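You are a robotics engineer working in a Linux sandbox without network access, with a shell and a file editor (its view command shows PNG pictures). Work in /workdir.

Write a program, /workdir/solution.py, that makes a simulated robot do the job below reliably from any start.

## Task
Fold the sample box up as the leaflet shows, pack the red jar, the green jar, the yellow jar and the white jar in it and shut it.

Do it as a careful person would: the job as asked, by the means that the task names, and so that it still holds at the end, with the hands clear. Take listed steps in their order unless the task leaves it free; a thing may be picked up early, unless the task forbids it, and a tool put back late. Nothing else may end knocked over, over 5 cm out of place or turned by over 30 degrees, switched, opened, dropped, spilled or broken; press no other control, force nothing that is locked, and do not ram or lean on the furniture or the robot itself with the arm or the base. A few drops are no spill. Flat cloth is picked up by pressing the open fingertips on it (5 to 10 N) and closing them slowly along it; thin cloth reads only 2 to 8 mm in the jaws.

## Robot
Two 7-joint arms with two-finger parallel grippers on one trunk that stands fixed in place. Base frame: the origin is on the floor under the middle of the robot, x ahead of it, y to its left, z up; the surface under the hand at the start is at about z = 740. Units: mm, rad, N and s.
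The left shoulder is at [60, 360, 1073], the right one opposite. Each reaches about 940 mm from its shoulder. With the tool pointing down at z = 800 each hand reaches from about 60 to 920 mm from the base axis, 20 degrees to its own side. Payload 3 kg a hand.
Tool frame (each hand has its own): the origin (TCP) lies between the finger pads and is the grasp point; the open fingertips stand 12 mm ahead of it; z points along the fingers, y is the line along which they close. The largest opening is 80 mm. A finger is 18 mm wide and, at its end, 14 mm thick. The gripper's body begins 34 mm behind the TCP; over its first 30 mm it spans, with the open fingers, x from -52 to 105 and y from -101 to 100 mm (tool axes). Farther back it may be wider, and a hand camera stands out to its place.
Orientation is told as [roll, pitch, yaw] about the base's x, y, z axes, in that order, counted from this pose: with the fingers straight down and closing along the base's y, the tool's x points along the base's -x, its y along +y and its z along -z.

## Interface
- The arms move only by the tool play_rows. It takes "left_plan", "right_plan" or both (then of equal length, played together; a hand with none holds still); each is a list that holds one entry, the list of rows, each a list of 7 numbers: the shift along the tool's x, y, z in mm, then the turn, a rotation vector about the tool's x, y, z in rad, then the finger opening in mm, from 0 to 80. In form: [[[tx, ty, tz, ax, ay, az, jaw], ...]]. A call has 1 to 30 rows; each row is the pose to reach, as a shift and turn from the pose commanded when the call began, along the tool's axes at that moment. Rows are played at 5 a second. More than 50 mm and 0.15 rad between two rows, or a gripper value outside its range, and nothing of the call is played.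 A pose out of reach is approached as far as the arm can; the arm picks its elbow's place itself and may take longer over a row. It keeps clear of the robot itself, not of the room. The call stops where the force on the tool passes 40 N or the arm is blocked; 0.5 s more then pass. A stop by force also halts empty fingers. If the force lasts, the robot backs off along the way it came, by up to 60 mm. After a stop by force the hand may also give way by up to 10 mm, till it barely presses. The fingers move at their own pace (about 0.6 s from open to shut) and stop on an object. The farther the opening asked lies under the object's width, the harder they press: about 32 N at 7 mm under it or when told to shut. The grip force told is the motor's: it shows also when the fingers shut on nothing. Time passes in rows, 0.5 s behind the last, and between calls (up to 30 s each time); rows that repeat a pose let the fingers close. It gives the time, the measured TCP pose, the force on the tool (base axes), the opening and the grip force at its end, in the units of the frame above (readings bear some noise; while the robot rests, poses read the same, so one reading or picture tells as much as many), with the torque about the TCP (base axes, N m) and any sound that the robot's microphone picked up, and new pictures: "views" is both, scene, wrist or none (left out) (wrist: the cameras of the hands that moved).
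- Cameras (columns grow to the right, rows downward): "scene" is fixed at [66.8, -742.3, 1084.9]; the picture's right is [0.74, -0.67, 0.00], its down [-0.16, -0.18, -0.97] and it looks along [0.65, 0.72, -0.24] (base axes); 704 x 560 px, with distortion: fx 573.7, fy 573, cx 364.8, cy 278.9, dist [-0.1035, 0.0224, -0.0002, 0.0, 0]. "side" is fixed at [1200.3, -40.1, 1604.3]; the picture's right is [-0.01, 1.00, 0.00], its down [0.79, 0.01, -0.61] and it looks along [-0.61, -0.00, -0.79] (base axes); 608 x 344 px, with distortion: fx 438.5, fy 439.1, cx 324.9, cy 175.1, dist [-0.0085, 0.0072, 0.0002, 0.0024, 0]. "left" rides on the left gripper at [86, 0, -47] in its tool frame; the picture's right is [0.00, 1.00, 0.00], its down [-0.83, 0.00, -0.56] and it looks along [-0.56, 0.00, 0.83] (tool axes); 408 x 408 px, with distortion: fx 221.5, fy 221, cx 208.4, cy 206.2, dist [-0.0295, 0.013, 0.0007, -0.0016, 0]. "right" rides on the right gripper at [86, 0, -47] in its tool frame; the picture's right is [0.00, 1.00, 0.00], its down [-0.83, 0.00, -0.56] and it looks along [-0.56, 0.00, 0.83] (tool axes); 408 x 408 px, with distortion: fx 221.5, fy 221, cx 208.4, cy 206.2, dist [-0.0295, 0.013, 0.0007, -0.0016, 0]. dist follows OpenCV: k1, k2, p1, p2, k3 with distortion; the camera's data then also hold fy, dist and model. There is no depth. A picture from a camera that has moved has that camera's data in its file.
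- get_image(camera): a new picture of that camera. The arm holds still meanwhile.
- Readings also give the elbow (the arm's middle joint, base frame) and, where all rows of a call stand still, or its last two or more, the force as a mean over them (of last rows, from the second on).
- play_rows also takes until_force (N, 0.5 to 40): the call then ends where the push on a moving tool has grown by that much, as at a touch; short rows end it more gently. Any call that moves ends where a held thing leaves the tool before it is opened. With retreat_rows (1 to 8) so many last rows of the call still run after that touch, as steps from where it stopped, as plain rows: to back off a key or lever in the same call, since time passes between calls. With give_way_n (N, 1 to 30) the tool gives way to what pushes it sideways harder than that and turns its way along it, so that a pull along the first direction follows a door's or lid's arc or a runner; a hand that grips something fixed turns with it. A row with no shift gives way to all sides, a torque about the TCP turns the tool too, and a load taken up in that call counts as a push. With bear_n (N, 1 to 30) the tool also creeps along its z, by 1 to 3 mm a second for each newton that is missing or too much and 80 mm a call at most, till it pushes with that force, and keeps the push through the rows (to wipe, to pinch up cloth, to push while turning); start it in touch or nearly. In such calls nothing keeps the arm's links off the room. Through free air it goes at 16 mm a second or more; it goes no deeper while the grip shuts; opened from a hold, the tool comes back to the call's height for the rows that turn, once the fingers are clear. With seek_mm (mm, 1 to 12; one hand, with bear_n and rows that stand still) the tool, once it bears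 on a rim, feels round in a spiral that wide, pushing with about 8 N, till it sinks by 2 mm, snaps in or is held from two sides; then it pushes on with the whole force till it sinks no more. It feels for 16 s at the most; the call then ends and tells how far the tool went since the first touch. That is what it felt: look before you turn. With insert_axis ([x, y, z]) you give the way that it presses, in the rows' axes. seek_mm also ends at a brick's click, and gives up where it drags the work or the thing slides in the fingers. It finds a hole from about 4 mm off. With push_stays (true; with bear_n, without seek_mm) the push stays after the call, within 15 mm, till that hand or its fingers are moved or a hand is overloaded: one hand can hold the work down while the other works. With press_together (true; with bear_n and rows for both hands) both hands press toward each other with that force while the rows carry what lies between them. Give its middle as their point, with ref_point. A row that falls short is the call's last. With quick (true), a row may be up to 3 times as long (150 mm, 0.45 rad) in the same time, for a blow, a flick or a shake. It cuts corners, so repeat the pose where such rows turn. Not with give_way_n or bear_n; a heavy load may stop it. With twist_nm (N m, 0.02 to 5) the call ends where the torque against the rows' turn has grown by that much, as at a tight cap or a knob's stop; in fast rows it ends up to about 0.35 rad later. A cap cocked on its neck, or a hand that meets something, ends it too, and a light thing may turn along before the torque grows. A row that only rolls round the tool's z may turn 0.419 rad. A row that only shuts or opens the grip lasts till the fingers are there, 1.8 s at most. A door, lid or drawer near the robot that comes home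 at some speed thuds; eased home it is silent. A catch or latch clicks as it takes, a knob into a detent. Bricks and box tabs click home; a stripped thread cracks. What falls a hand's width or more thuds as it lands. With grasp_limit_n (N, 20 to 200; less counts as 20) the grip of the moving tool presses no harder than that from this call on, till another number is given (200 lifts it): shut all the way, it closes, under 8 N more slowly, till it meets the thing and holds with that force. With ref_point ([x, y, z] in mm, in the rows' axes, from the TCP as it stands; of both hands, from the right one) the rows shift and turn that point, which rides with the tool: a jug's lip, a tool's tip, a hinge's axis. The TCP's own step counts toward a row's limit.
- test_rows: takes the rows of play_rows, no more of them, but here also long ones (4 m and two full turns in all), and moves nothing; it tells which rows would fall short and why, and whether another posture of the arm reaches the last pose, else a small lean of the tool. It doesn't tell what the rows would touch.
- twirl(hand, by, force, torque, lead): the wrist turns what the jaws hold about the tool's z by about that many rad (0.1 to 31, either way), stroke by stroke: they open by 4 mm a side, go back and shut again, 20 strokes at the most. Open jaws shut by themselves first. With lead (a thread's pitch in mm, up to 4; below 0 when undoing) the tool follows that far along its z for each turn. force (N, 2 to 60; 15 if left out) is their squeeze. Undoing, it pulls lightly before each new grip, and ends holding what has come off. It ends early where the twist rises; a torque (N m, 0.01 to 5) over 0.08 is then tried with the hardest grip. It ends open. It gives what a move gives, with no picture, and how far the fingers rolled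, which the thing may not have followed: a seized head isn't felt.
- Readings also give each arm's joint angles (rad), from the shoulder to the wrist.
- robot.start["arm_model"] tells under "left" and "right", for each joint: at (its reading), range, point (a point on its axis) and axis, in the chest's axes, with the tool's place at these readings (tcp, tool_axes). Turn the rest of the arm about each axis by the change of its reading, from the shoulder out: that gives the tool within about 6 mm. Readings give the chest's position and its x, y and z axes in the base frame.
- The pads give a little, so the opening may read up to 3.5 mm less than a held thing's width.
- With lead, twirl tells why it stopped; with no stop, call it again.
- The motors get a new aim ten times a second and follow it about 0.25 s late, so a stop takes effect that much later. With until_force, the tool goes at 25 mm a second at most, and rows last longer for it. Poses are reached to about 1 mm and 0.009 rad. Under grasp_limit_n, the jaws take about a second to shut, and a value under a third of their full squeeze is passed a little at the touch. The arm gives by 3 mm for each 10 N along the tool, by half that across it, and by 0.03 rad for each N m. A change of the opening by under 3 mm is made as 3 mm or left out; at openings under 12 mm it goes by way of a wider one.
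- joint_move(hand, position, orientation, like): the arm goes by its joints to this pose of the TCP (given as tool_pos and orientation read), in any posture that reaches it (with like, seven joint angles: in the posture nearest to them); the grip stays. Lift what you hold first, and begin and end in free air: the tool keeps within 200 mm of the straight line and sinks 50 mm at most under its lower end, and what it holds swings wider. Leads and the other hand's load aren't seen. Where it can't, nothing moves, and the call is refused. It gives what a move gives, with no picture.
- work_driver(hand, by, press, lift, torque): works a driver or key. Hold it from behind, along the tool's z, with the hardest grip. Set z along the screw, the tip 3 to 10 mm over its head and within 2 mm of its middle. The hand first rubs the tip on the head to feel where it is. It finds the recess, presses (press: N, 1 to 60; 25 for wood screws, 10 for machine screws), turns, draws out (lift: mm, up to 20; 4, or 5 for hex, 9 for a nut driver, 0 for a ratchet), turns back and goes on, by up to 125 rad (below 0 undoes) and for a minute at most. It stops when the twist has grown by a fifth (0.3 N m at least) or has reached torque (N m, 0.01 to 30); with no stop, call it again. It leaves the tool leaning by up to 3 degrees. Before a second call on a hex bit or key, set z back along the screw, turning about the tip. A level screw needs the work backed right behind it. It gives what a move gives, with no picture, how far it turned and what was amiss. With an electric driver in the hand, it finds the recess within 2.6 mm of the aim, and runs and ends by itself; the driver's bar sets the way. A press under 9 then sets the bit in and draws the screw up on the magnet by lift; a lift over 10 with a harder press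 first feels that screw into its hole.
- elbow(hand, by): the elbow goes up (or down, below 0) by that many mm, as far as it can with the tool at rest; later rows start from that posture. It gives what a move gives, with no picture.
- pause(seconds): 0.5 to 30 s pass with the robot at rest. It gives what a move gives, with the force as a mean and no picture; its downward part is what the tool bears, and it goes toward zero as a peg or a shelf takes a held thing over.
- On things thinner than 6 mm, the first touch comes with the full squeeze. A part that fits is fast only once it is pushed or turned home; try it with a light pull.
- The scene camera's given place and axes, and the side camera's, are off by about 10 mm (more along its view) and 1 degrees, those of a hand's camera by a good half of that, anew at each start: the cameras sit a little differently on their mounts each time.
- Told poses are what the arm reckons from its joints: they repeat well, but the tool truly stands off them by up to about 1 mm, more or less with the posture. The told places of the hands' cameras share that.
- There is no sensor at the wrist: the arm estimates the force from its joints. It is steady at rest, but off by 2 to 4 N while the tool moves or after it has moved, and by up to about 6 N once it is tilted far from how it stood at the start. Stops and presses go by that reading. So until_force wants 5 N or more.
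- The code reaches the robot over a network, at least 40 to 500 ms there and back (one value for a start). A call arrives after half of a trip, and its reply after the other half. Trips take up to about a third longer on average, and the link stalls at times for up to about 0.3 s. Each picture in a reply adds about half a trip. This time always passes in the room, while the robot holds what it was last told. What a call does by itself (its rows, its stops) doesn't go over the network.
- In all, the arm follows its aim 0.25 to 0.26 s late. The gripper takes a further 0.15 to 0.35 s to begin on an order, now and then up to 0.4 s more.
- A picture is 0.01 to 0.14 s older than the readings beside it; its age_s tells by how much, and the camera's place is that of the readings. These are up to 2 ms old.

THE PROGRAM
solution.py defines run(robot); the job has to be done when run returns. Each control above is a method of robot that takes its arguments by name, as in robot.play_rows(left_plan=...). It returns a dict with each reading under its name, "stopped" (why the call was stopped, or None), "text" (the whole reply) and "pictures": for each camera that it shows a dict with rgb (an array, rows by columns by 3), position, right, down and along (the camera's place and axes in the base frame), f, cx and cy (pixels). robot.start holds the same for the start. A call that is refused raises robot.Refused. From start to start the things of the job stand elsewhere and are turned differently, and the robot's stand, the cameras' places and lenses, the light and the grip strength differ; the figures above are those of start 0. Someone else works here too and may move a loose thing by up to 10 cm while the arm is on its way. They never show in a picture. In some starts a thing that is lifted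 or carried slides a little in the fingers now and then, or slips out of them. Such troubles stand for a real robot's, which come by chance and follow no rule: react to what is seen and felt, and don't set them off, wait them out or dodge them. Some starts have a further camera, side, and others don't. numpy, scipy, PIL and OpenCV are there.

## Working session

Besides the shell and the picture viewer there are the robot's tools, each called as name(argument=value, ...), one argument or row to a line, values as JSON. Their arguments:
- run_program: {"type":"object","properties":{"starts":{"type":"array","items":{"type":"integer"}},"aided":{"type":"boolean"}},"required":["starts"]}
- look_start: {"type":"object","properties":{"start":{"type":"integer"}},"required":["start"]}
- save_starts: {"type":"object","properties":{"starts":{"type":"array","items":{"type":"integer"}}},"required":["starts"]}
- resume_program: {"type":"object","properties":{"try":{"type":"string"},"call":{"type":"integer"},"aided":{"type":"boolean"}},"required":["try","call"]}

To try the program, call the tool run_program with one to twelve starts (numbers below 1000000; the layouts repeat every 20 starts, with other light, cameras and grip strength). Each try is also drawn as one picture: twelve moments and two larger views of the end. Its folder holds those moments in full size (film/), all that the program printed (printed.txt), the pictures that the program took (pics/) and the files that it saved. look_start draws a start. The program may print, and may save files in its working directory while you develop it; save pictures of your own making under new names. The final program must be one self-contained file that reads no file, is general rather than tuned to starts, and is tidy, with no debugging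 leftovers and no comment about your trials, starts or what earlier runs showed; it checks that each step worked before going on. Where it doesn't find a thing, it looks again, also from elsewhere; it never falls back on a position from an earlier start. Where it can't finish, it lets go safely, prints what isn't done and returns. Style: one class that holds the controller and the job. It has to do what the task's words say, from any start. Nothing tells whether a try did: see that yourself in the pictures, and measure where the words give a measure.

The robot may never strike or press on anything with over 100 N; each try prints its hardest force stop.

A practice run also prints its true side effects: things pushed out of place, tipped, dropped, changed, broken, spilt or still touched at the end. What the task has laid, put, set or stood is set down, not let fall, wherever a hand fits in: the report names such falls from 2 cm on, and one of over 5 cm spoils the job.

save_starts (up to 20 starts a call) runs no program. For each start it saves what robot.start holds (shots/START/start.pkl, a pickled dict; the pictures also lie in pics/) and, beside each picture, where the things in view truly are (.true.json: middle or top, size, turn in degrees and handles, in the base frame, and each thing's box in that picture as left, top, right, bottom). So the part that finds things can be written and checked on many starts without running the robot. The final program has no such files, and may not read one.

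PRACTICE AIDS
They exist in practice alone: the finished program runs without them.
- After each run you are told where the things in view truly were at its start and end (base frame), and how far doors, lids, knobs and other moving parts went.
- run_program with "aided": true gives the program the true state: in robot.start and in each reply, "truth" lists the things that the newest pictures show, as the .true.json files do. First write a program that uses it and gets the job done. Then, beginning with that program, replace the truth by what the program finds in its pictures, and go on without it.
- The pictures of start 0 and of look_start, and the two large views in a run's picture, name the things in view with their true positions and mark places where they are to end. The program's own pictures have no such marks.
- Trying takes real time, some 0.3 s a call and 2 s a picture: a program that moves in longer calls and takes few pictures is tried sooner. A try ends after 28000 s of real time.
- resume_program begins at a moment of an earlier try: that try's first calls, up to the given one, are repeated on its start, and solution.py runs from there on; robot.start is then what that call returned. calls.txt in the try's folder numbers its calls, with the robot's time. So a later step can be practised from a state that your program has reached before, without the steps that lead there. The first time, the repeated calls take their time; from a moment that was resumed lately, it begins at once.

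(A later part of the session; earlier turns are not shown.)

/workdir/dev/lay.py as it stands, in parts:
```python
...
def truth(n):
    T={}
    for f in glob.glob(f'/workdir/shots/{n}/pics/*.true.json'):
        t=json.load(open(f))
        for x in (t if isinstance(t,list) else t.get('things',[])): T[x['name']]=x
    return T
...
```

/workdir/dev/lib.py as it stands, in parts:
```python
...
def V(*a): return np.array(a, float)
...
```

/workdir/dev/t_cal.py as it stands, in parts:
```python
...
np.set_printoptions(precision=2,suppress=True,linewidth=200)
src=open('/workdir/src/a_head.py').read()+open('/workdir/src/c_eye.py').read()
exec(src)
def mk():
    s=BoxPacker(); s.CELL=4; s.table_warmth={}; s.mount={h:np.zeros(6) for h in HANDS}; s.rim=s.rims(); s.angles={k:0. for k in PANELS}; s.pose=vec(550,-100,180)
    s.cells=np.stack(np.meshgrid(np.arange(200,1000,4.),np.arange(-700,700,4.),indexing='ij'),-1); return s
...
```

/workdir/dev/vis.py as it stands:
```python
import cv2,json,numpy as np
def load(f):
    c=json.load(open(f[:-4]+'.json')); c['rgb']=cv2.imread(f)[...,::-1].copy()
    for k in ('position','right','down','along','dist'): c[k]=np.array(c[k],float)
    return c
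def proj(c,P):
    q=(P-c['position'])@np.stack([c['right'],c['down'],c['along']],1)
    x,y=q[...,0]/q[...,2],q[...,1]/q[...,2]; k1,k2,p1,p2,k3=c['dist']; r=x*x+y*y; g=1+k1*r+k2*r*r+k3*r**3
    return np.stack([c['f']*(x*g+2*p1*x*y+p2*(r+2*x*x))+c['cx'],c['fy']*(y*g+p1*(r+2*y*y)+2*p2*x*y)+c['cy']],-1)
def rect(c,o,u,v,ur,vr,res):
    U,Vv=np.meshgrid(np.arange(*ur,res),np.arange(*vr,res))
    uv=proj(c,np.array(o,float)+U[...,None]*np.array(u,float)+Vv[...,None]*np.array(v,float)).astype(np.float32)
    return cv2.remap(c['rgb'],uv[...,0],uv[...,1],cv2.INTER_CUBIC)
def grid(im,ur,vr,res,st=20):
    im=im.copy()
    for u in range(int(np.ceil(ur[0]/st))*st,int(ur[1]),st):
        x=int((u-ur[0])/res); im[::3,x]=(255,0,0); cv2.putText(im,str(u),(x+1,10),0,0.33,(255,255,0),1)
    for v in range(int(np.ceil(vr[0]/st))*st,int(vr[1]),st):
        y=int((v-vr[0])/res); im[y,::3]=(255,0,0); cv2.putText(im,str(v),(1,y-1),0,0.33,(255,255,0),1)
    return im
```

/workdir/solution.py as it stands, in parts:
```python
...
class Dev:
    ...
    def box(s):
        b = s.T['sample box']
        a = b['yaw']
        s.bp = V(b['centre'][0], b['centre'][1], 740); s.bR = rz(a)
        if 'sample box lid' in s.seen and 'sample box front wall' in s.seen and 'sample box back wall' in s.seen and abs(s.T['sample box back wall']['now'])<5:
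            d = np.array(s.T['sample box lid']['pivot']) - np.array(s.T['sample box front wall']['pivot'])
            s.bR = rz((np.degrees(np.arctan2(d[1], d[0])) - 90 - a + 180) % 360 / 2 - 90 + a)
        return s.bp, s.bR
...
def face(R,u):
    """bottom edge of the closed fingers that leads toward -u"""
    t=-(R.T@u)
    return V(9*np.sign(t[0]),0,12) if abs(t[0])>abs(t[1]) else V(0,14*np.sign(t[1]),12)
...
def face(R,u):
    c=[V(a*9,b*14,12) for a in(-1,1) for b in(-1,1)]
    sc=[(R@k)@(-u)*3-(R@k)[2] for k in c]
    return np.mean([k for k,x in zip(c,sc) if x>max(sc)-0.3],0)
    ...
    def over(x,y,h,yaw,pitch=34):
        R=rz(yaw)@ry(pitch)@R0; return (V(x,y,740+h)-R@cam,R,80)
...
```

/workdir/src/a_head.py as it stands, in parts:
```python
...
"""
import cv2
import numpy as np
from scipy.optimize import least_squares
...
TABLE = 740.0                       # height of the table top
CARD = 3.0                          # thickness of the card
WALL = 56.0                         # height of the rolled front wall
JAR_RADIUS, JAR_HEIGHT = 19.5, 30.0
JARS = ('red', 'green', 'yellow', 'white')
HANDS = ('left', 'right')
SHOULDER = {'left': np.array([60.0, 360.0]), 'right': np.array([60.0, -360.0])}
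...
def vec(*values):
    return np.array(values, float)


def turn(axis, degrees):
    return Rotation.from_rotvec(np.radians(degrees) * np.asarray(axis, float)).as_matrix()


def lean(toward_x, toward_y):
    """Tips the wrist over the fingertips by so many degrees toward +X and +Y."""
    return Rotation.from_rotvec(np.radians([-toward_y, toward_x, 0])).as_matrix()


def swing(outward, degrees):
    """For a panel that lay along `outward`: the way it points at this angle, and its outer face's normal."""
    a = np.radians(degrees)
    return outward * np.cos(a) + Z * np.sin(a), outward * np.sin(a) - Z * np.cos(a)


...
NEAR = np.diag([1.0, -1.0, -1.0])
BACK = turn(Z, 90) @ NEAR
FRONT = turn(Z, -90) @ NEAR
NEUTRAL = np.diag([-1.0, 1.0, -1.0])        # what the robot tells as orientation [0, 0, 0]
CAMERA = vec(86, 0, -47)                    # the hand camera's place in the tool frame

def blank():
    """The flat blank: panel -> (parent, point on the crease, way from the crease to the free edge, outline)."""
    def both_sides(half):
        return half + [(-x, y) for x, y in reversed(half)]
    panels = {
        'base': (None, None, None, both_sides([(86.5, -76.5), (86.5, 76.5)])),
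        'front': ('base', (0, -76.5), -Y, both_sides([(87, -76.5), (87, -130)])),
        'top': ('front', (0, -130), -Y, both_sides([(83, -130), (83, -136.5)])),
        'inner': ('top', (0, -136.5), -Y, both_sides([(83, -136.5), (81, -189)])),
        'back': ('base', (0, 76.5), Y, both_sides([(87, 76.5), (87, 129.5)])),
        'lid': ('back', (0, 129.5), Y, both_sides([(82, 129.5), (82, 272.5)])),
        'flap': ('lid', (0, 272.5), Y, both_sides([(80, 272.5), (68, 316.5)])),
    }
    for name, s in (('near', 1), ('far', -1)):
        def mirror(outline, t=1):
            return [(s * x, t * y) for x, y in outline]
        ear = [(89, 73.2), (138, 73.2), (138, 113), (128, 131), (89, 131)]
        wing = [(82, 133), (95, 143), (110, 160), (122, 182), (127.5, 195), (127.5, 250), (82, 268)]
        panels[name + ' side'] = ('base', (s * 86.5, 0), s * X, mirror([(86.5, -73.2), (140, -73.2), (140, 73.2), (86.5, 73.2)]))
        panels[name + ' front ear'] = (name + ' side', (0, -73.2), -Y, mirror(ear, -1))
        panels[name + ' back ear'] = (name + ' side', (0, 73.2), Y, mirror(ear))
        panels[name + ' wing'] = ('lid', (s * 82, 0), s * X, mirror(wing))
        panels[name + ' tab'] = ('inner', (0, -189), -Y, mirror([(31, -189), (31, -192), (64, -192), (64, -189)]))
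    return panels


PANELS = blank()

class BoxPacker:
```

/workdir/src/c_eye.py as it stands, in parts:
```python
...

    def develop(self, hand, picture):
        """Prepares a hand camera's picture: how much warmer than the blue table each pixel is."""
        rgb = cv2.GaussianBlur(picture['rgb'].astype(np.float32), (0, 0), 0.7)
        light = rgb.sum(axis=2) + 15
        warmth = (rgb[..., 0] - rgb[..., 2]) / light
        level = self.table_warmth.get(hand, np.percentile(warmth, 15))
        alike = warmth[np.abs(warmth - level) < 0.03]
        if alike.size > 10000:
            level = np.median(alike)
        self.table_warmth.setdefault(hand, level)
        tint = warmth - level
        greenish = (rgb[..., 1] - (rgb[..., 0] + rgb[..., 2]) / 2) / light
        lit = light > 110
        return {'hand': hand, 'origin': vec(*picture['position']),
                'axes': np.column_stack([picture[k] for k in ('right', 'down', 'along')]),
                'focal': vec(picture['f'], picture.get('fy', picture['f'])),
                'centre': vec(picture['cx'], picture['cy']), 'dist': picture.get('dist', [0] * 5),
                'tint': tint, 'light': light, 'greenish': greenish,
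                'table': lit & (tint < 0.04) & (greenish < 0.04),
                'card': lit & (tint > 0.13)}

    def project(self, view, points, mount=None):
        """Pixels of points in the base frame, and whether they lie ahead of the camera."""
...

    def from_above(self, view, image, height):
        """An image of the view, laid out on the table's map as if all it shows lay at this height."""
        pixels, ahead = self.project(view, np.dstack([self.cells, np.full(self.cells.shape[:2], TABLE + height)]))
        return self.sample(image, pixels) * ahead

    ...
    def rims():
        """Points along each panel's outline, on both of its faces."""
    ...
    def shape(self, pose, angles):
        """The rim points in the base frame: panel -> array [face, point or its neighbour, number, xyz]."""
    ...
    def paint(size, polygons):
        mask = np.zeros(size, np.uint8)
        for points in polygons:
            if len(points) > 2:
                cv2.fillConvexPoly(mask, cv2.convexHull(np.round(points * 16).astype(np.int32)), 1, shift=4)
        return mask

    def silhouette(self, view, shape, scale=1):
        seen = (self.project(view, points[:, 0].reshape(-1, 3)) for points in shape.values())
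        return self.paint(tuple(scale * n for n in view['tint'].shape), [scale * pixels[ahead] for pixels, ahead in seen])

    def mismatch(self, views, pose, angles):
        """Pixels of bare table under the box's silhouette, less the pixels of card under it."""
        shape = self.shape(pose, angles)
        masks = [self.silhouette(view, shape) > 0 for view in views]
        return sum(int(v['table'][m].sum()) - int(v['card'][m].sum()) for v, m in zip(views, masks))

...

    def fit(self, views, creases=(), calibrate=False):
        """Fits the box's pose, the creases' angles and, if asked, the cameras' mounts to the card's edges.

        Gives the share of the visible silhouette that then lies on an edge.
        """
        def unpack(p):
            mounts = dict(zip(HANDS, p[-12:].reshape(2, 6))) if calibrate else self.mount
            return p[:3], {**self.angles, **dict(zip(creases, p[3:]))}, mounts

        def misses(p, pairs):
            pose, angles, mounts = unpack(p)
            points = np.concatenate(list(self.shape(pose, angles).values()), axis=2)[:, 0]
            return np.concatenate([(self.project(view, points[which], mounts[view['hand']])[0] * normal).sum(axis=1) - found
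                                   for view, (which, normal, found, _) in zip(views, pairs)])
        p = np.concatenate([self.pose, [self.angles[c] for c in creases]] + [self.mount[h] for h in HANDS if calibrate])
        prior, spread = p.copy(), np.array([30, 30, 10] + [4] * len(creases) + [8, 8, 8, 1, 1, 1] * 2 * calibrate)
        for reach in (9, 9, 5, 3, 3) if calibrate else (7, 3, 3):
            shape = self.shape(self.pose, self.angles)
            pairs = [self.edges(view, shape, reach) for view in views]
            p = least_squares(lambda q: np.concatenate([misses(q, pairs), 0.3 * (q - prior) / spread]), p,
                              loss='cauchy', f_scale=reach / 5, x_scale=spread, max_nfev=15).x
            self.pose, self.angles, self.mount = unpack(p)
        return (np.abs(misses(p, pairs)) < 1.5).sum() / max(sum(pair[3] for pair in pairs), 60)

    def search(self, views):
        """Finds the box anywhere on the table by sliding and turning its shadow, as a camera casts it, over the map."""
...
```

View /tmp/m.png

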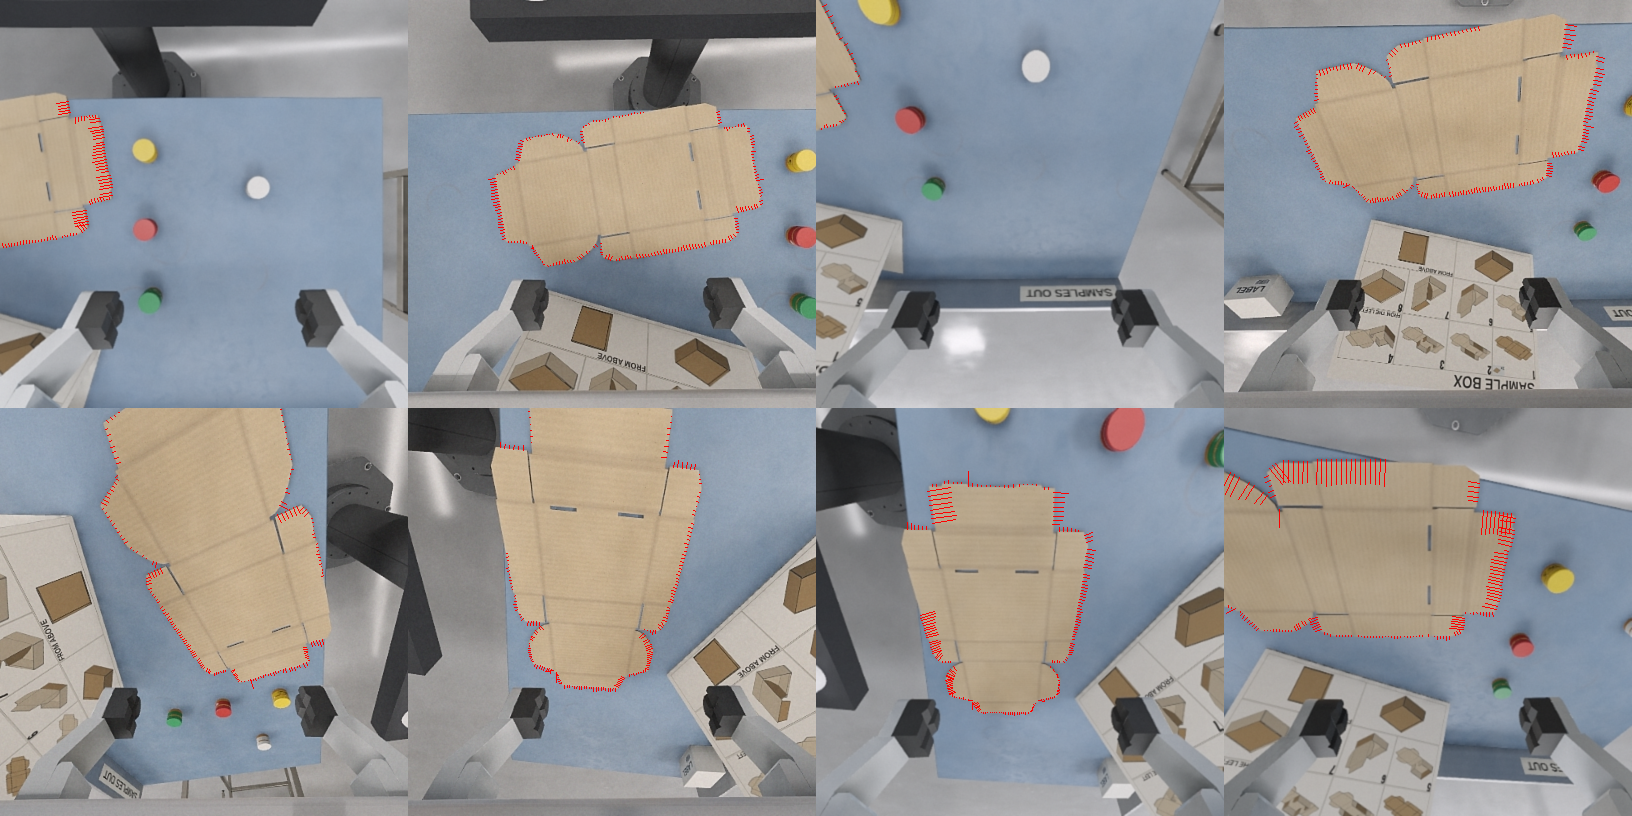

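```bash
cd /workdir; cat >> dev/t_out.py <<'E'
for f,p in zip(fs,Pp): print(f[-13:],p['age_s'],p['position'])
for i in range(3): print(s.fit(V,calibrate=True),s.pose,s.mount)
for k in (0,6,7,1,3,4,5):
    import copy; t=copy.copy(s); t.fit([V[k]]); print(k,t.pose-s.pose)
E
python3 dev/t_out.py 2>&1 | tail -18; head -12 runs/039_start4/calls.txt | cut -c1-150; python3 dev/arm.py runs/039_start4/q.txt | head -11
```

```text
/001_left.png 0.022 [ 561.1  259.5 1160.9]
001_right.png 0.033 [ 537.8 -199.3 1160.1]
/002_left.png 0.036 [ 520.7  329.5 1140.4]
002_right.png 0.014 [ 398.4 -199.9 1139.8]
003_right.png 0.046 [ 499.1 -342.3 1070.2]
005_right.png 0.014 [ 499.1   -1.6 1070.2]
/008_left.png 0.046 [ 500.9   86.4 1070.5]
/009_left.png 0.035 [ 351.4  -72.8 1070.3]
0.9612703330751355 [ 490.76 -123.    188.67] {'left': array([-0.07, -5.7 , -1.74, -0.34, -0.01,  0.61]), 'right': array([ -3.04,  -1.01, -14.32,   0.1 ,  -0.35,   0.75])}
0.9612703330751355 [ 490.76 -123.    188.67] {'left': array([-0.04, -5.69, -1.74, -0.34, -0.01,  0.61]), 'right': array([ -3.04,  -1.01, -14.32,   0.1 ,  -0.35,   0.75])}
0.9612703330751355 [ 490.76 -123.    188.67] {'left': array([-0.07, -5.7 , -1.74, -0.34, -0.01,  0.61]), 'right': array([ -3.04,  -1.01, -14.32,   0.11,  -0.35,   0.75])}
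0 [-0.13 -1.99 -0.15]
6 [ 0.97  0.28 -0.1 ]
7 [ 1.8  -1.32 -0.16]
1 [-0.31 -0.19  0.07]
3 [-0.05  0.36  0.06]
4 [-0.16  0.54 -0.01]
5 [-0.28 -0.04 -0.04]
1 2.0 s play_rows
2 4.3 s play_rows
3 7.5 s play_rows
4 12.4 s play_rows
5 15.2 s play_rows
6 18.2 s play_rows
7 21.6 s play_rows
8 25.8 s play_rows
9 27.3 s play_rows
10 29.3 s play_rows
11 31.4 s play_rows
12 32.8 s play_rows
0 L [-0.08 -0.09 -0.05 -2.35 -0.01  2.25  0.65] [ 546.  294. 1010.] R [ 0.34 -0.14  0.1  -2.32  0.02  2.18  1.21] [ 502. -152. 1039.] 246 8 8
0 L [-0.09  0.42 -0.07 -1.45 -0.07  1.29  0.62] [ 605.  259. 1074.] R [ 0.23  0.39  0.02 -1.5   0.13  1.31  1.03] [ 585. -200. 1073.] 255 8 8
1 L [-0.04 -0.02 -0.02 -2.03  0.    2.01  0.73] [ 606.  330. 1093.] R [ 0.28 -0.29  0.07 -2.33  0.02  2.04  1.13] [ 486. -200. 1092.] 344 8 8
2 L [-0.04 -0.02 -0.02 -2.03  0.    2.01  0.73] [ 606.  330. 1093.] R [ 0.35 -0.16 -0.14 -2.38 -0.02  2.22 -0.29] [ 523. -259. 1023.] 420 8 5
3 L [-0.04 -0.02 -0.02 -2.03  0.    2.01  0.73] [ 606.  330. 1093.] R [ 0.39  0.03  0.15 -2.17 -0.01  2.19  2.64] [ 523.  -85. 1023.] 235 8 8
4 L [-0.04 -0.02 -0.02 -2.03  0.    2.01  0.73] [ 606.  330. 1093.] R [ 0.26 -0.4  -0.33 -2.41 -0.13  2.02  0.8 ] [ 486. -400. 1092.] 463 1 2
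5 L [-0.35  0.15 -0.33 -2.02  0.06  2.16  1.47] [ 515.    2. 1023.] R [ 0.26 -0.4  -0.33 -2.41 -0.14  2.02  0.81] [ 486. -399. 1092.] 251 6 5
6 L [-0.52  0.09 -0.33 -2.08  0.04  2.17 -0.25] [ 436.  -57. 1024.] R [ 0.26 -0.4  -0.33 -2.41 -0.14  2.02  0.81] [ 486. -399. 1092.] 150 8 8
7 L [-0.24  0.53 -0.45 -2.24  0.27  2.86  1.33] [477. -31. 815.] R [ 0.5   0.32 -0.35 -2.46  0.72  2.65 -1.42] [ 519. -295.  812.] 145 6 5
8 L [-0.32  0.65 -0.35 -2.19  0.32  2.95  1.3 ] [479. -29. 762.] R [ 0.42  0.47 -0.24 -2.4   0.87  2.72 -1.55] [ 520. -295.  761.] 144 6 5
9 L [-0.33  0.67 -0.35 -2.19  0.33  2.95  1.3 ] [478. -31. 757.] R [ 0.41  0.48 -0.23 -2.39  0.88  2.73 -1.57] [ 520. -294.  757.] 141 6 5
```

```bash
cd /workdir; python3 - <<'E'
import sys; sys.path.insert(0,'dev')
from t_cal import *
from lay import truth
rows=[]
for n in range(0,20,2):
    T=truth(n); p=load(f'shots/{n}/pics/000_left.png'); s=mk(); v=s.develop('left',p); row=[]
    o=''
    for j in JARS:
        c=np.array(T[j+' jar']['centre'])+[0,0,10]; px,_=s.project(v,c); x,y=px.round().astype(int)
        im=np.pad(p['rgb'],((300,300),(300,300),(0,0)))[y+300-32:y+332,x+300-32:x+332]
        row.append(cv2.resize(im,(160,160),interpolation=cv2.INTER_CUBIC) if im.shape[:2]==(64,64) else np.zeros((160,160,3),np.uint8))
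        if 3<x<404 and 3<y<404: o+=f" {j} t{v['tint'][y,x]:.2f} g{v['greenish'][y,x]:.3f} l{v['light'][y,x]/np.median(v['light'][v['table']]):.2f}"
    print(n,o,'table g %.3f'%np.median(v['greenish'][v['table']]),'card g %.3f'%np.median(v['greenish'][v['card']]))
    rows.append(np.vstack(row))
cv2.imwrite('/tmp/m.png',np.hstack(rows)[...,::-1])
E
```

```text
0  red t0.29 g-0.103 l0.90 green t0.02 g0.130 l0.84 yellow t0.26 g0.063 l1.14 white t0.07 g-0.002 l1.17 table g -0.004 card g 0.009
2  red t0.37 g-0.143 l0.78 green t0.03 g0.119 l0.88 yellow t0.35 g0.084 l1.09 white t0.09 g-0.002 l1.47 table g -0.005 card g 0.035
4  red t0.37 g-0.140 l0.76 green t0.02 g0.118 l0.90 yellow t0.30 g0.073 l1.10 white t0.08 g-0.002 l1.39 table g -0.004 card g 0.008
6  red t0.20 g-0.065 l1.12 green t0.05 g0.073 l1.05 yellow t0.32 g0.078 l1.14 white t0.08 g0.002 l1.47 table g -0.003 card g 0.009
8  red t0.35 g-0.127 l0.84 green t0.02 g0.135 l0.88 yellow t0.32 g0.086 l1.11 white t0.08 g0.001 l1.50 table g 0.000 card g 0.013
10  red t0.24 g-0.080 l1.02 green t0.03 g0.105 l0.95 yellow t0.23 g0.045 l1.24 white t0.09 g0.001 l1.39 table g -0.002 card g 0.009
12  red t0.31 g-0.112 l0.82 green t0.03 g0.136 l0.83 yellow t0.32 g0.086 l1.10 white t0.08 g0.004 l1.32 table g -0.001 card g 0.012
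14  red t0.31 g-0.105 l0.89 green t0.01 g0.161 l0.82 yellow t0.34 g0.096 l1.05 white t0.08 g0.005 l1.43 table g 0.004 card g 0.016
16  red t0.31 g-0.112 l0.91 green t0.03 g0.129 l0.85 yellow t0.36 g0.102 l1.06 white t0.09 g0.004 l1.44 table g -0.002 card g 0.010
18  red t0.34 g-0.127 l0.82 white t0.08 g0.001 l1.43 table g -0.001 card g 0.008
```

View /tmp/m.png

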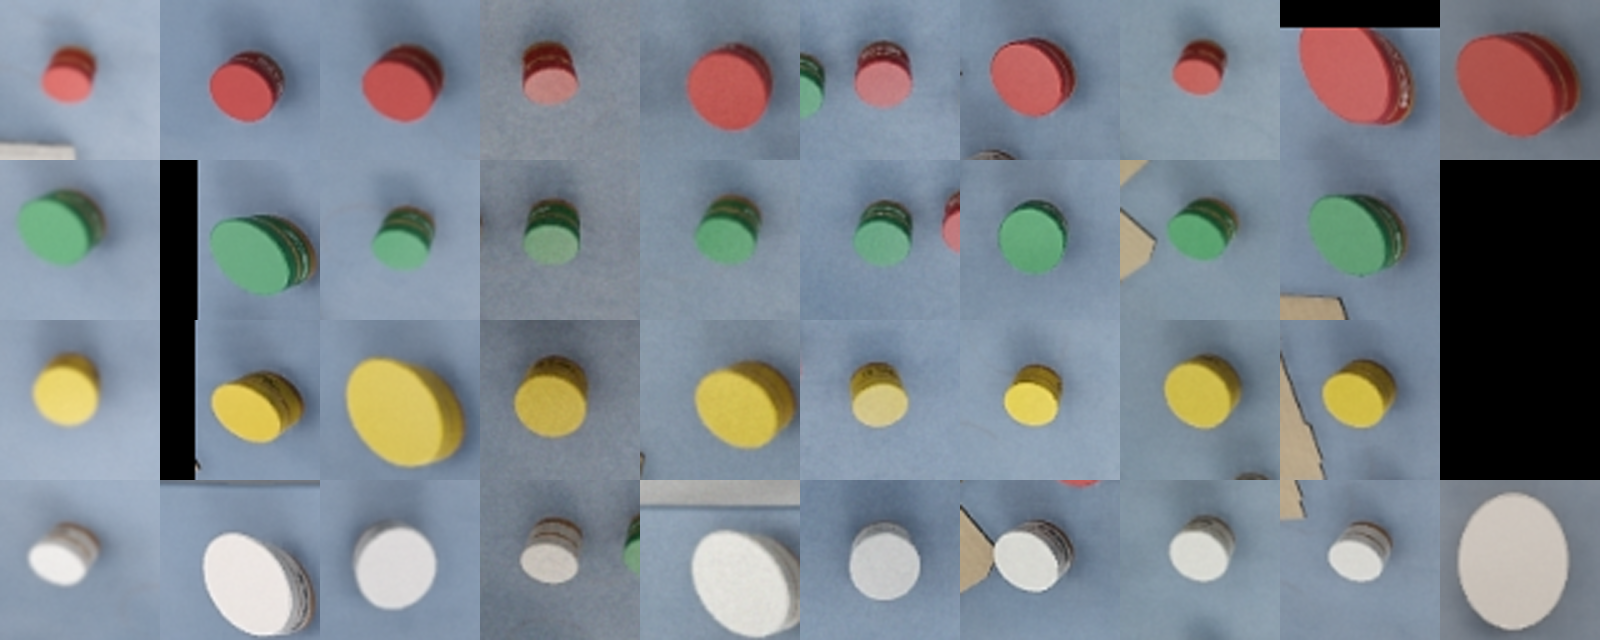

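```bash
cd /workdir; python3 - <<'E'
s=open('src/a_head.py').read()
s=s.replace("both_sides([(83, -130), (83, -136.5)])","both_sides([(84.5, -130), (84.5, -136.5)])").replace("both_sides([(83, -136.5), (81, -189)])","both_sides([(84.2, -136.5), (80.7, -187.7)])")
s=s.replace("both_sides([(82, 129.5), (82, 272.5)])","both_sides([(83, 129.5), (83, 272.5)])").replace("both_sides([(80, 272.5), (68, 316.5)])","both_sides([(77.7, 272.5), (65.7, 317.2)])")
s=s.replace("ear = [(89, 73.2), (138, 73.2), (138, 113), (128, 131), (89, 131)]","ear = [(89.5, 73.2), (137.8, 73.2), (137.8, 113.6), (127.8, 133.1), (89.5, 133.1)]")
s=s.replace("wing = [(82, 133), (95, 143), (110, 160), (122, 182), (127.5, 195), (127.5, 250), (82, 268)]","wing = [(82, 135.5), (96, 140.5), (108, 152), (117.6, 166.2), (127.2, 185.5), (127.2, 248.7), (82, 266)]")
s=s.replace("(140, -73.2), (140, 73.2)","(139.8, -73.2), (139.8, 73.2)")
s=s.replace("('inner', (0, -189), -Y, mirror([(31, -189), (31, -192), (64, -192), (64, -189)]))","('inner', (0, -187.7), -Y, mirror([(31, -187.7), (31, -190.7), (65, -190.7), (65, -187.7)]))")
s=s.replace("import cv2\n","import itertools\nimport re\n\nimport cv2\n")
s=s.replace("class BoxPacker:\n",'''class BoxPacker:
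    """Drives both arms, keeps track of the box and the jars through the hand cameras, and does the job."""

    CELL = 4.0      # grain of the table's map

    def __init__(self, robot):
        self.robot = robot
        self.reading = dict(robot.start)
        self.aim = {hand: self.measured(hand) for hand in HANDS}
        self.jaw = {hand: float(np.clip(self.reading[hand + '_gripper_width'], 0, 80)) for hand in HANDS}
        self.clicks = 0
        self.carried = None                                 # the jar in the left hand
        self.mount = {hand: np.zeros(6) for hand in HANDS}  # each camera's shift and turn off its told place
        self.table_warmth = {}
        self.cells = np.stack(np.meshgrid(np.arange(200, 1000, self.CELL), np.arange(-700, 700, self.CELL), indexing='ij'), -1)
        self.bare = np.zeros(self.cells.shape[:2], bool)    # where the table's top has been seen
        self.rim = self.rims()
        self.pose = vec(550, -120, 180)                     # the box's x, y and yaw; only a place to begin looking
        self.angles = dict.fromkeys(PANELS, 0.0)
        self.jars = {}
        self.views = []

''')
open('src/a_head.py','w').write(s)
E
cat > src/b_arm.py <<'E'
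    # ------------------------------------------------------------------ moving the arms

    def note(self, reply):
        self.reading.update(reply)
        self.clicks += str(reply.get('heard')).count('click')
        return reply

    def measured(self, hand):
        orientation = Rotation.from_euler('xyz', self.reading[hand + '_orientation']).as_matrix() @ NEUTRAL
        return vec(*self.reading[hand + '_tool_pos']), orientation

    def to_base(self, point, pose=None):
        pose = self.pose if pose is None else pose
        return vec(pose[0], pose[1], TABLE) + turn(Z, pose[2]) @ point

    def to_box(self, point, pose=None):
        pose = self.pose if pose is None else pose
        return (point - vec(pose[0], pose[1], TABLE)) @ turn(Z, pose[2])

    def at(self, point, tool, part=TIP, jaw=None, pose=None):
        """The waypoint that puts a part of the tool (tool axes) on a point of the box's frame."""
        pose = self.pose if pose is None else pose
        return self.to_base(vec(*point) - tool @ part, pose), turn(Z, pose[2]) @ tool, jaw

    def aimed(self, hand, part):
        position, orientation = self.aim[hand]
        return self.to_box(position + orientation @ part)

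    def shifted(self, hand, shift, jaw=None):
        position, orientation = self.aim[hand]
        return position + turn(Z, self.pose[2]) @ vec(*shift), orientation, jaw

    @staticmethod
    def foot(tool, jaw=0, toward=0 * X):
        """The fingertips' lowest edge or corner; of those on the side `toward`, if that is given."""
        corners = np.array([(9 * a, (jaw / 2 + 14) * b, 12) for a in (-1, 1) for b in (-1, 1)])
        merit = corners @ tool.T @ (3 * toward - Z)
        return corners[merit > merit.max() - 0.3].mean(axis=0)

    def rows_for(self, ways, step):
        """Cuts the hands' waypoints into equally many poses, none farther apart than a row may be."""
        poses = {hand: [(*self.aim[hand], self.jaw[hand])] for hand in ways}
        for i in range(max(map(len, ways.values()))):
            legs = {}
            for hand, way in ways.items():
                (p0, r0, j0), (p1, r1, j1) = poses[hand][-1], way[min(i, len(way) - 1)]
                legs[hand] = (p0, r0, j0, p1 - p0, Rotation.from_matrix(r0.T @ r1).as_rotvec(), 0 if j1 is None else j1 - j0)
            count = int(max(max(np.linalg.norm(leg[3]) / step, np.linalg.norm(leg[4]) / 0.14) for leg in legs.values())) + 1
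            for hand, (p0, r0, j0, shift, twist, opening) in legs.items():
                for f in np.arange(1, count + 1) / count:
                    poses[hand].append((p0 + f * shift, r0 @ Rotation.from_rotvec(f * twist).as_matrix(), j0 + f * opening))
        return {hand: way[1:] for hand, way in poses.items()}

    def move(self, ways, step=40, rest=0, **options):
        """Moves the hands through their waypoints. Tells whether a touch (until_force) ended the move."""
        poses = self.rows_for({hand: way if isinstance(way, list) else [way] for hand, way in ways.items()}, step)
        poses = {hand: way + way[-1:] * rest for hand, way in poses.items()}
        total, done = len(next(iter(poses.values()))), 0
        while done < total:
            batch = {hand: way[done:done + 30] for hand, way in poses.items()}
            plans = {}
            for hand, way in batch.items():
                position, orientation = self.aim[hand]
                plans[hand + '_plan'] = [[[*((p - position) @ orientation).tolist(),
                                           *Rotation.from_matrix(orientation.T @ r).as_rotvec().tolist(),
                                           float(np.clip(jaw, 0, 80))] for p, r, jaw in way]]
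            stopped = self.note(self.robot.play_rows(views='none', **plans, **options))['stopped'] or ''
            row = re.search(r'row (\d+)', stopped)
            played = min(int(row.group(1)) if row else 30, total - done)
            for hand, way in batch.items():
                before = way[played - 2][0] if played > 1 else self.aim[hand][0]
                position, orientation, self.jaw[hand] = way[played - 1]
                if "row's line" in stopped:
                    leg = position - before
                    position = before + leg * np.clip((self.measured(hand)[0] - before) @ leg / max(leg @ leg, 1e-9), -3, 1)
                elif stopped or 'bear_n' in options:
                    position, orientation = self.measured(hand)
                self.aim[hand] = (position, orientation)
            done += played
            if 'held thing' in stopped:
                if self.carried:
                    name, self.carried = self.carried, None
                    raise RuntimeError(f'the {name} jar slipped from the fingers')
            elif 'passed its limit' in stopped or 'blocked' in stopped:
                raise RuntimeError('a hand ran into something')
            elif stopped:
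                return True
        return False

    def go(self, hand, way, **options):
        return self.move({hand: way}, **options)

    def grip(self, hand, jaw):
        self.go(hand, (*self.aim[hand], jaw), rest=3)
        return self.reading[hand + '_gripper_width']

    def wait(self, seconds):
        self.note(self.robot.pause(seconds=seconds))

    def touch(self, hand, end, force=6):
        """Creeps toward a waypoint. Tells whether something pushed back, and kept doing so at a second try."""
        first = None
        for _ in range(6):
            if not self.go(hand, end, step=1.2, until_force=force):
                return False
            here, left = self.aim[hand][0], end[0] - self.aim[hand][0]
            pushed_back = -vec(*self.reading[hand + '_wrist_force']) @ left / max(np.linalg.norm(left), 1e-6)
            if pushed_back > force or (first is not None and np.linalg.norm(here - first) < 1.5):
                return True
            first = here
        return True

    def take_posture(self, hand, waypoint, wrist=None):
        """Goes by the joints to a waypoint high over the table, with the elbow upright."""
        position, orientation, _ = waypoint
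        sign = -1 if hand == 'left' else 1
        out = (position - 207 * orientation[:, 2])[:2] - SHOULDER[hand]
        heading = np.arctan2(out[1], out[0])
        roll = (heading - np.arctan2(-orientation[1, 0], -orientation[0, 0]) + np.pi) % (2 * np.pi) - np.pi
        shoulder, elbow = (np.interp(np.linalg.norm(out), (300, 550, 750), a) for a in ((-0.6, 0.1, 0.8), (2.8, 2.2, 1.2)))
        like = [sign * heading, shoulder, 0, elbow, *(wrist or (0, np.pi - shoulder - elbow, sign * roll))]
        self.note(self.robot.joint_move(hand=hand, position=position.tolist(), like=[float(q) for q in like],
                                        orientation=Rotation.from_matrix(orientation @ NEUTRAL).as_euler('xyz').tolist()))
        self.aim[hand] = (position, orientation)

    def rise(self, height):
        """Lifts both hands straight up till their fingertips are at least so high over the table."""
        ways = {}
        for hand in HANDS:
            if np.linalg.norm(self.measured(hand)[0] - self.aim[hand][0]) > 3:
                self.aim[hand] = self.measured(hand)
            missing = height - self.aimed(hand, TIP)[2]
            if missing > 2:
                ways[hand] = [self.shifted(hand, Z * min(missing, 15)), self.shifted(hand, Z * missing)]
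        if ways:
            self.move(ways, step=30)
        for hand in ways:
            if np.linalg.norm(self.measured(hand)[0] - self.aim[hand][0]) > 2:
                self.aim[hand] = self.measured(hand)

    def within_reach(self, hand, point, tool):
        """The tool's orientation, leaned toward the arm's shoulder if the point lies too far out for it."""
        home = self.to_box(vec(*SHOULDER[hand], TABLE)) - (point - 219 * tool[:, 2]) * (1, 1, 0)
        distance = np.linalg.norm(home[:2])
        return lean(*home[:2] / distance * np.clip((distance - 772) / 3.5, 0, 30)) @ tool

    def hold(self, hand, point, tool, jaw, force):
        """Presses the fingertips on a point of the box and leaves them pressing."""
        point, foot = vec(*point), self.foot(tool, jaw)
        self.go(hand, [self.at(point + Z * up, tool, foot, jaw) for up in (70, 25)])
        self.check_unmoved(hand)
        self.go(hand, self.at(point + Z * 5, tool, foot), step=20)
        self.go(hand, self.at(point - Z * 6, tool, foot), step=1.2, until_force=5)
        self.go(hand, self.shifted(hand, -1.5 * Z), step=0.5)
        self.go(hand, self.shifted(hand, 0 * Z), rest=4, bear_n=force, push_stays=True,
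                insert_axis=(-self.aim[hand][1][2]).tolist())
        if abs(self.aimed(hand, foot)[2] - point[2]) > 8:
            raise RuntimeError('the box is not under the holding hand')

    def let_go(self):
        """Frees both hands from whatever they are at."""
        for hand in HANDS:
            try:
                self.aim[hand] = self.measured(hand)
                if hand == 'left' and self.carried:
                    self.set_down(self.jars[self.carried], self.aim[hand][1])
                elif self.reading[hand + '_gripper_force'] > 15 and self.reading[hand + '_gripper_width'] > 1:
                    self.grip(hand, min(self.reading[hand + '_gripper_width'] + 25, 80))
                position, orientation = self.aim[hand]
                self.go(hand, (position - 45 * orientation[:, 2] + 10 * Z, orientation, None), step=10)
            except (RuntimeError, self.robot.Refused) as trouble:
                print('while letting go:', trouble)
        self.carried = None

E
python3 - <<'E'
s=open('/workdir/src/a_head.py').read()
s=s.replace("CAMERA = vec(86, 0, -47) ","TIP = vec(0, 0, 12)                         # the fingertips' middle in the tool frame\nCAMERA = vec(86, 0, -47) ")
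open('/workdir/src/a_head.py','w').write(s)
s=open('/workdir/src/c_eye.py').read()
s=s.replace("'card': lit & (tint > 0.13)}","'card': lit & (tint > 0.13) & (np.abs(greenish) < 0.045)}")
s=s.replace('''    def from_above(self, view, image, height):
        """An image of the view, laid out on the table's map as if all it shows lay at this height."""
        pixels, ahead = self.project(view, np.dstack([self.cells, np.full(self.cells.shape[:2], TABLE + height)]))
''','''    def from_above(self, view, image, height, cells=None):
        """An image of the view, laid out on the table's map as if all it shows lay at this height."""
        cells = self.cells if cells is None else cells
        pixels, ahead = self.project(view, np.dstack([cells, np.full(cells.shape[:2], TABLE + height)]))
''')
s=s.replace('''    def develop(self''','''    def photos(self, hands=HANDS):
        return [self.develop(hand, self.note(self.robot.get_image(camera=hand))['pictures'][hand]) for hand in hands]

    def develop(self''')
s+='''
    def read_creases(self, views, creases):
        """Takes the angles of these creases that explain the views best; in doubt, those expected."""
        expected = tuple(self.angles[crease] for crease in creases)
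        trials = itertools.product(np.arange(0, 111, 5 * len(creases)), repeat=len(creases))
        best = min(itertools.chain([expected], trials), key=lambda trial: (
            self.mismatch(views, self.pose, {**self.angles, **dict(zip(creases, trial))})
            + 4 * np.abs(np.subtract(trial, expected)).sum()))
        self.angles.update(zip(creases, best))

    def check_unmoved(self, *hands):
        shape = self.shape(self.pose, self.angles)
        for view in self.photos(hands):
            under = cv2.erode(self.silhouette(view, shape), np.ones((11, 11), np.uint8)) > 0
            if view['table'][under].sum() > 0.03 * under.sum() + 300:
                raise RuntimeError('the box has been moved')

    # ------------------------------------------------------------------ the table and the jars

    def find_jar(self, name, view):
        """How well the roundest patch of the jar's colour matches its lid, and the patch's place."""
        tint, greenish, light = view['tint'], view['greenish'], view['light']
        ground = np.median(light[view['table'] | view['card']])
        colour = {'red': (greenish < -0.045) & (tint > 0.13),
                  'green': (greenish > 0.04) & (tint < 0.12),
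                  'yellow': (greenish > 0.033) & (tint > 0.2) & (light > 0.75 * ground),
                  'white': (np.abs(greenish) < 0.025) & (np.abs(tint - 0.085) < 0.04) & (light > 1.08 * ground)}[name]
        lid = np.pi * JAR_RADIUS ** 2
        _, _, sizes, middles = cv2.connectedComponentsWithStats((self.from_above(view, colour, JAR_HEIGHT) > 0.5).astype(np.uint8))
        around = np.stack(np.meshgrid(*[np.arange(-45, 46.0)] * 2, indexing='ij'), -1)
        disc = cv2.getStructuringElement(cv2.MORPH_ELLIPSE, (39, 39)).astype(np.float32)
        best = (0, None)
        for size, middle in zip(sizes[1:, cv2.CC_STAT_AREA] * self.CELL ** 2, middles[1:]):
            cells = self.cells[0, 0] + middle[::-1] * self.CELL + around
            if 0.6 * lid < size < 2.6 * lid and np.linalg.norm(cells[45, 45] - view['origin'][:2]) < 1.5 * (view['origin'][2] - TABLE):
                patch = self.from_above(view, colour * light, JAR_HEIGHT, cells)
                patch = np.minimum(patch / np.percentile(patch[patch > 0], 70), 1) ** 3
                score = cv2.filter2D(patch.astype(np.float32), -1, disc, borderType=cv2.BORDER_CONSTANT)
                match = score.max() / max(disc.sum(), patch.sum())
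                if match > best[0]:
                    best = (match, cells[score > 0.99 * score.max()].mean(axis=0))
        return best

    def map_table(self, views):
        """Notes where these views show bare table and where they show jars."""
        for view in views:
            close = np.linalg.norm(self.cells - view['origin'][:2], axis=2) < 2 * (view['origin'][2] - TABLE)
            self.bare |= close & (self.from_above(view, view['table'], 0) > 0.6)
        for name in JARS:
            match, place = max((self.find_jar(name, view) for view in views), key=lambda found: found[0])
            if match > 0.62:
                self.jars[name] = place

    def free_table(self):
        """The table's front edge, and for each y of the map how far out the table is free."""
        shape = self.shape(self.pose, dict.fromkeys(PANELS, 0.0))
        under_box = self.paint(self.bare.shape, [(points[0, 0, :, 1::-1] - self.cells[0, 0, ::-1]) / self.CELL for points in shape.values()])
        bare = cv2.morphologyEx(self.bare.astype(np.uint8), cv2.MORPH_OPEN, np.ones((3, 3), np.uint8))
        xs, ys = self.cells[:, 0, 0], self.cells[0, :, 1]
        edge = np.median(xs[bare.argmax(axis=0)][(np.abs(ys) < 450) & bare.any(axis=0)])
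        free = bare | under_box
        for place in self.jars.values():
            free |= np.linalg.norm(self.cells - place, axis=2) < 45
        blocked = (cv2.morphologyEx(free, cv2.MORPH_CLOSE, np.ones((9, 9), np.uint8)) == 0) & (xs[:, None] > edge + 220)
        blocked[-1] = True
        return edge, xs[blocked.argmax(axis=0)]

    # ------------------------------------------------------------------ looking

    def look_down(self, places, height=420):
        """Pictures straight down from over these places (hand -> x, y)."""
        tool = turn(Y, 34) @ NEUTRAL
        self.rise(200)
        self.move({hand: (vec(*place, TABLE + height) - tool @ CAMERA, tool, 80) for hand, place in places.items()}, rest=1)
        return self.photos(places)

    def perch(self, height, swivel=0):
        """Takes the hands over the box's two ends, from where their cameras face each other, and takes pictures."""
        self.rise(height)
        if self.aim['left'][1][2, 2] > -0.6:
            self.rise(280)
            self.take_posture('left', self.at((0, -150, 280), FRONT))
        square = np.clip(180 - self.pose[2], -45, 45) if swivel else 0
        ways = {'left': self.at((0.7 * swivel, -130, height), turn(Z, square + swivel) @ FRONT, jaw=80),
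                'right': self.at((0.7 * swivel, 245, height), turn(Z, square - swivel) @ BACK, jaw=80)}
        self.move(ways, rest=1)
        for hand in HANDS:
            if abs(self.reading[hand + '_joint angles'][2]) > 0.45:
                self.take_posture(hand, ways[hand])
        return self.photos()

    def find_box(self):
        """Looks for the box from high above, from one place after another till its outline fits."""
        for x, y in ((540, -200), (470, -330), (620, -100)):
            views = self.look_down({'left': (x + 20, y + 460), 'right': (x, y)})
            for _ in range(2):
                self.search(views)
            if self.fit(views, reaches=(12, 7, 4), within=5) > 0.5:
                return views
        raise RuntimeError('the box is not to be seen')

    def survey(self):
        """Finds the flat blank, uses it to calibrate the hand cameras, and maps the table."""
        views = self.find_box()
        for swivel in (150, 80, 0):
            views += self.perch(140, swivel)
        if self.fit(views, calibrate=True, reaches=(16, 10, 6, 3, 3)) < 0.75:
            self.mount = {hand: np.zeros(6) for hand in HANDS}
            raise RuntimeError('the pictures of the blank do not agree')
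        self.map_table(views)
        self.views = views[-2:]
        self.fit(self.views)

    def look(self, *groups, height=140):
        """Measures the box's pose and the angles in each group of creases anew."""
        for lost in (False, True, True):
            if lost:
                self.map_table(self.find_box())
            self.views = self.perch(height)
            expected = self.pose, dict(self.angles)
            self.fit(self.views, reaches=(14, 6))
            for group in groups:
                self.read_creases(self.views, group)
            if self.fit(self.views, [crease for group in groups for crease in group]) > 0.6:
                self.map_table(self.views)
                return
            self.pose, self.angles = expected
        raise RuntimeError('the box does not look as it should')

'''
s=s.replace("def fit(self, views, creases=(), calibrate=False):","def fit(self, views, creases=(), calibrate=False, reaches=(6, 3, 3), within=1.5):")
s=s.replace("for reach in (9, 9, 5, 3, 3) if calibrate else (7, 3, 3):","for reach in reaches:").replace("< 1.5).sum()","< within).sum()")
open('/workdir/src/c_eye.py','w').write(s)
E
cat > src/d_job.py <<'E'
    # ------------------------------------------------------------------ placing the box

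    def rolled(self):
        return self.angles['front'] > 70

    def loose_jars(self):
        return {name: place for name, place in self.jars.items() if not self.is_packed(name)}

    def make_room(self, *needs):
        """Slides the box to where both arms reach it and nothing is in the hands' way.

        Each need is (how far the work reaches out beyond the box's middle, from Y, to Y).
        """
        for _ in range(5):
            edge, depth = self.free_table()
            x, y = max(520, edge + 115), self.pose[1]
            clear_ahead = 140 if self.rolled() else 260
            for _ in range(2):
                far_out, leftward, reach = (0, -85, 735) if self.rolled() else (125, 150, 745)
                lowest = SHOULDER['left'][1] - leftward - np.sqrt(max(reach ** 2 - (x + far_out - SHOULDER['left'][0]) ** 2, 0))
                highest = min([-25] + [jar[1] - clear_ahead for jar in self.loose_jars().values() if abs(jar[0] - x) < 230])
                y = max(min(self.pose[1], highest - 5), lowest + 5)
                ys = y - self.cells[0, :, 1]
                limit = min(depth[(ys > a) & (ys < b)].min() - out for out, a, b in (*needs, (172, -215, 215), (142, 215, 320)))
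                x = max(min(max(520, edge + 115), limit - 6), edge + 80)
            target = vec(x, y, 180)
            self.clear_way(target)
            off = self.pose - target
            if -30 < off[0] < np.clip(limit - x, 6, 30) and abs(off[1]) < 9 and abs(off[2]) < 3.5:
                return
            self.slide(target)
        raise RuntimeError('the box does not slide into place')

    def in_the_way(self, place, target):
        """Whether a jar at this place would meet the box on its way to the target, or the hands at work there."""
        point = vec(*place, TABLE)
        x, y, _ = np.abs(self.to_box(point, target) - 60 * Y)
        if x < 182 and y < (185 if self.rolled() else 308):
            return True
        for f in np.linspace(0.1, 1, 10):
            x, y, _ = self.to_box(point, self.pose + f * (target - self.pose))
            reaches = [(90, -80)] if self.rolled() else [(138, -133), (83, -191)]
            if any(np.hypot(max(abs(x) - half, 0), max(end - y, 0)) < JAR_RADIUS + 3 and y < 340 for half, end in reaches):
                return True
        return False

    def clear_way(self, target):
        """Sets the jars that are in the way aside."""
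        edge, _ = self.free_table()
        names = [name for name, place in self.loose_jars().items() if self.in_the_way(place, target)]
        for name in names:
            spots = [vec(x, y) for x in np.arange(max(edge + 70, 400), 700, 20) for y in np.arange(0, 500, 20)]
            spots.sort(key=lambda spot: np.linalg.norm(spot - self.jars[name]))
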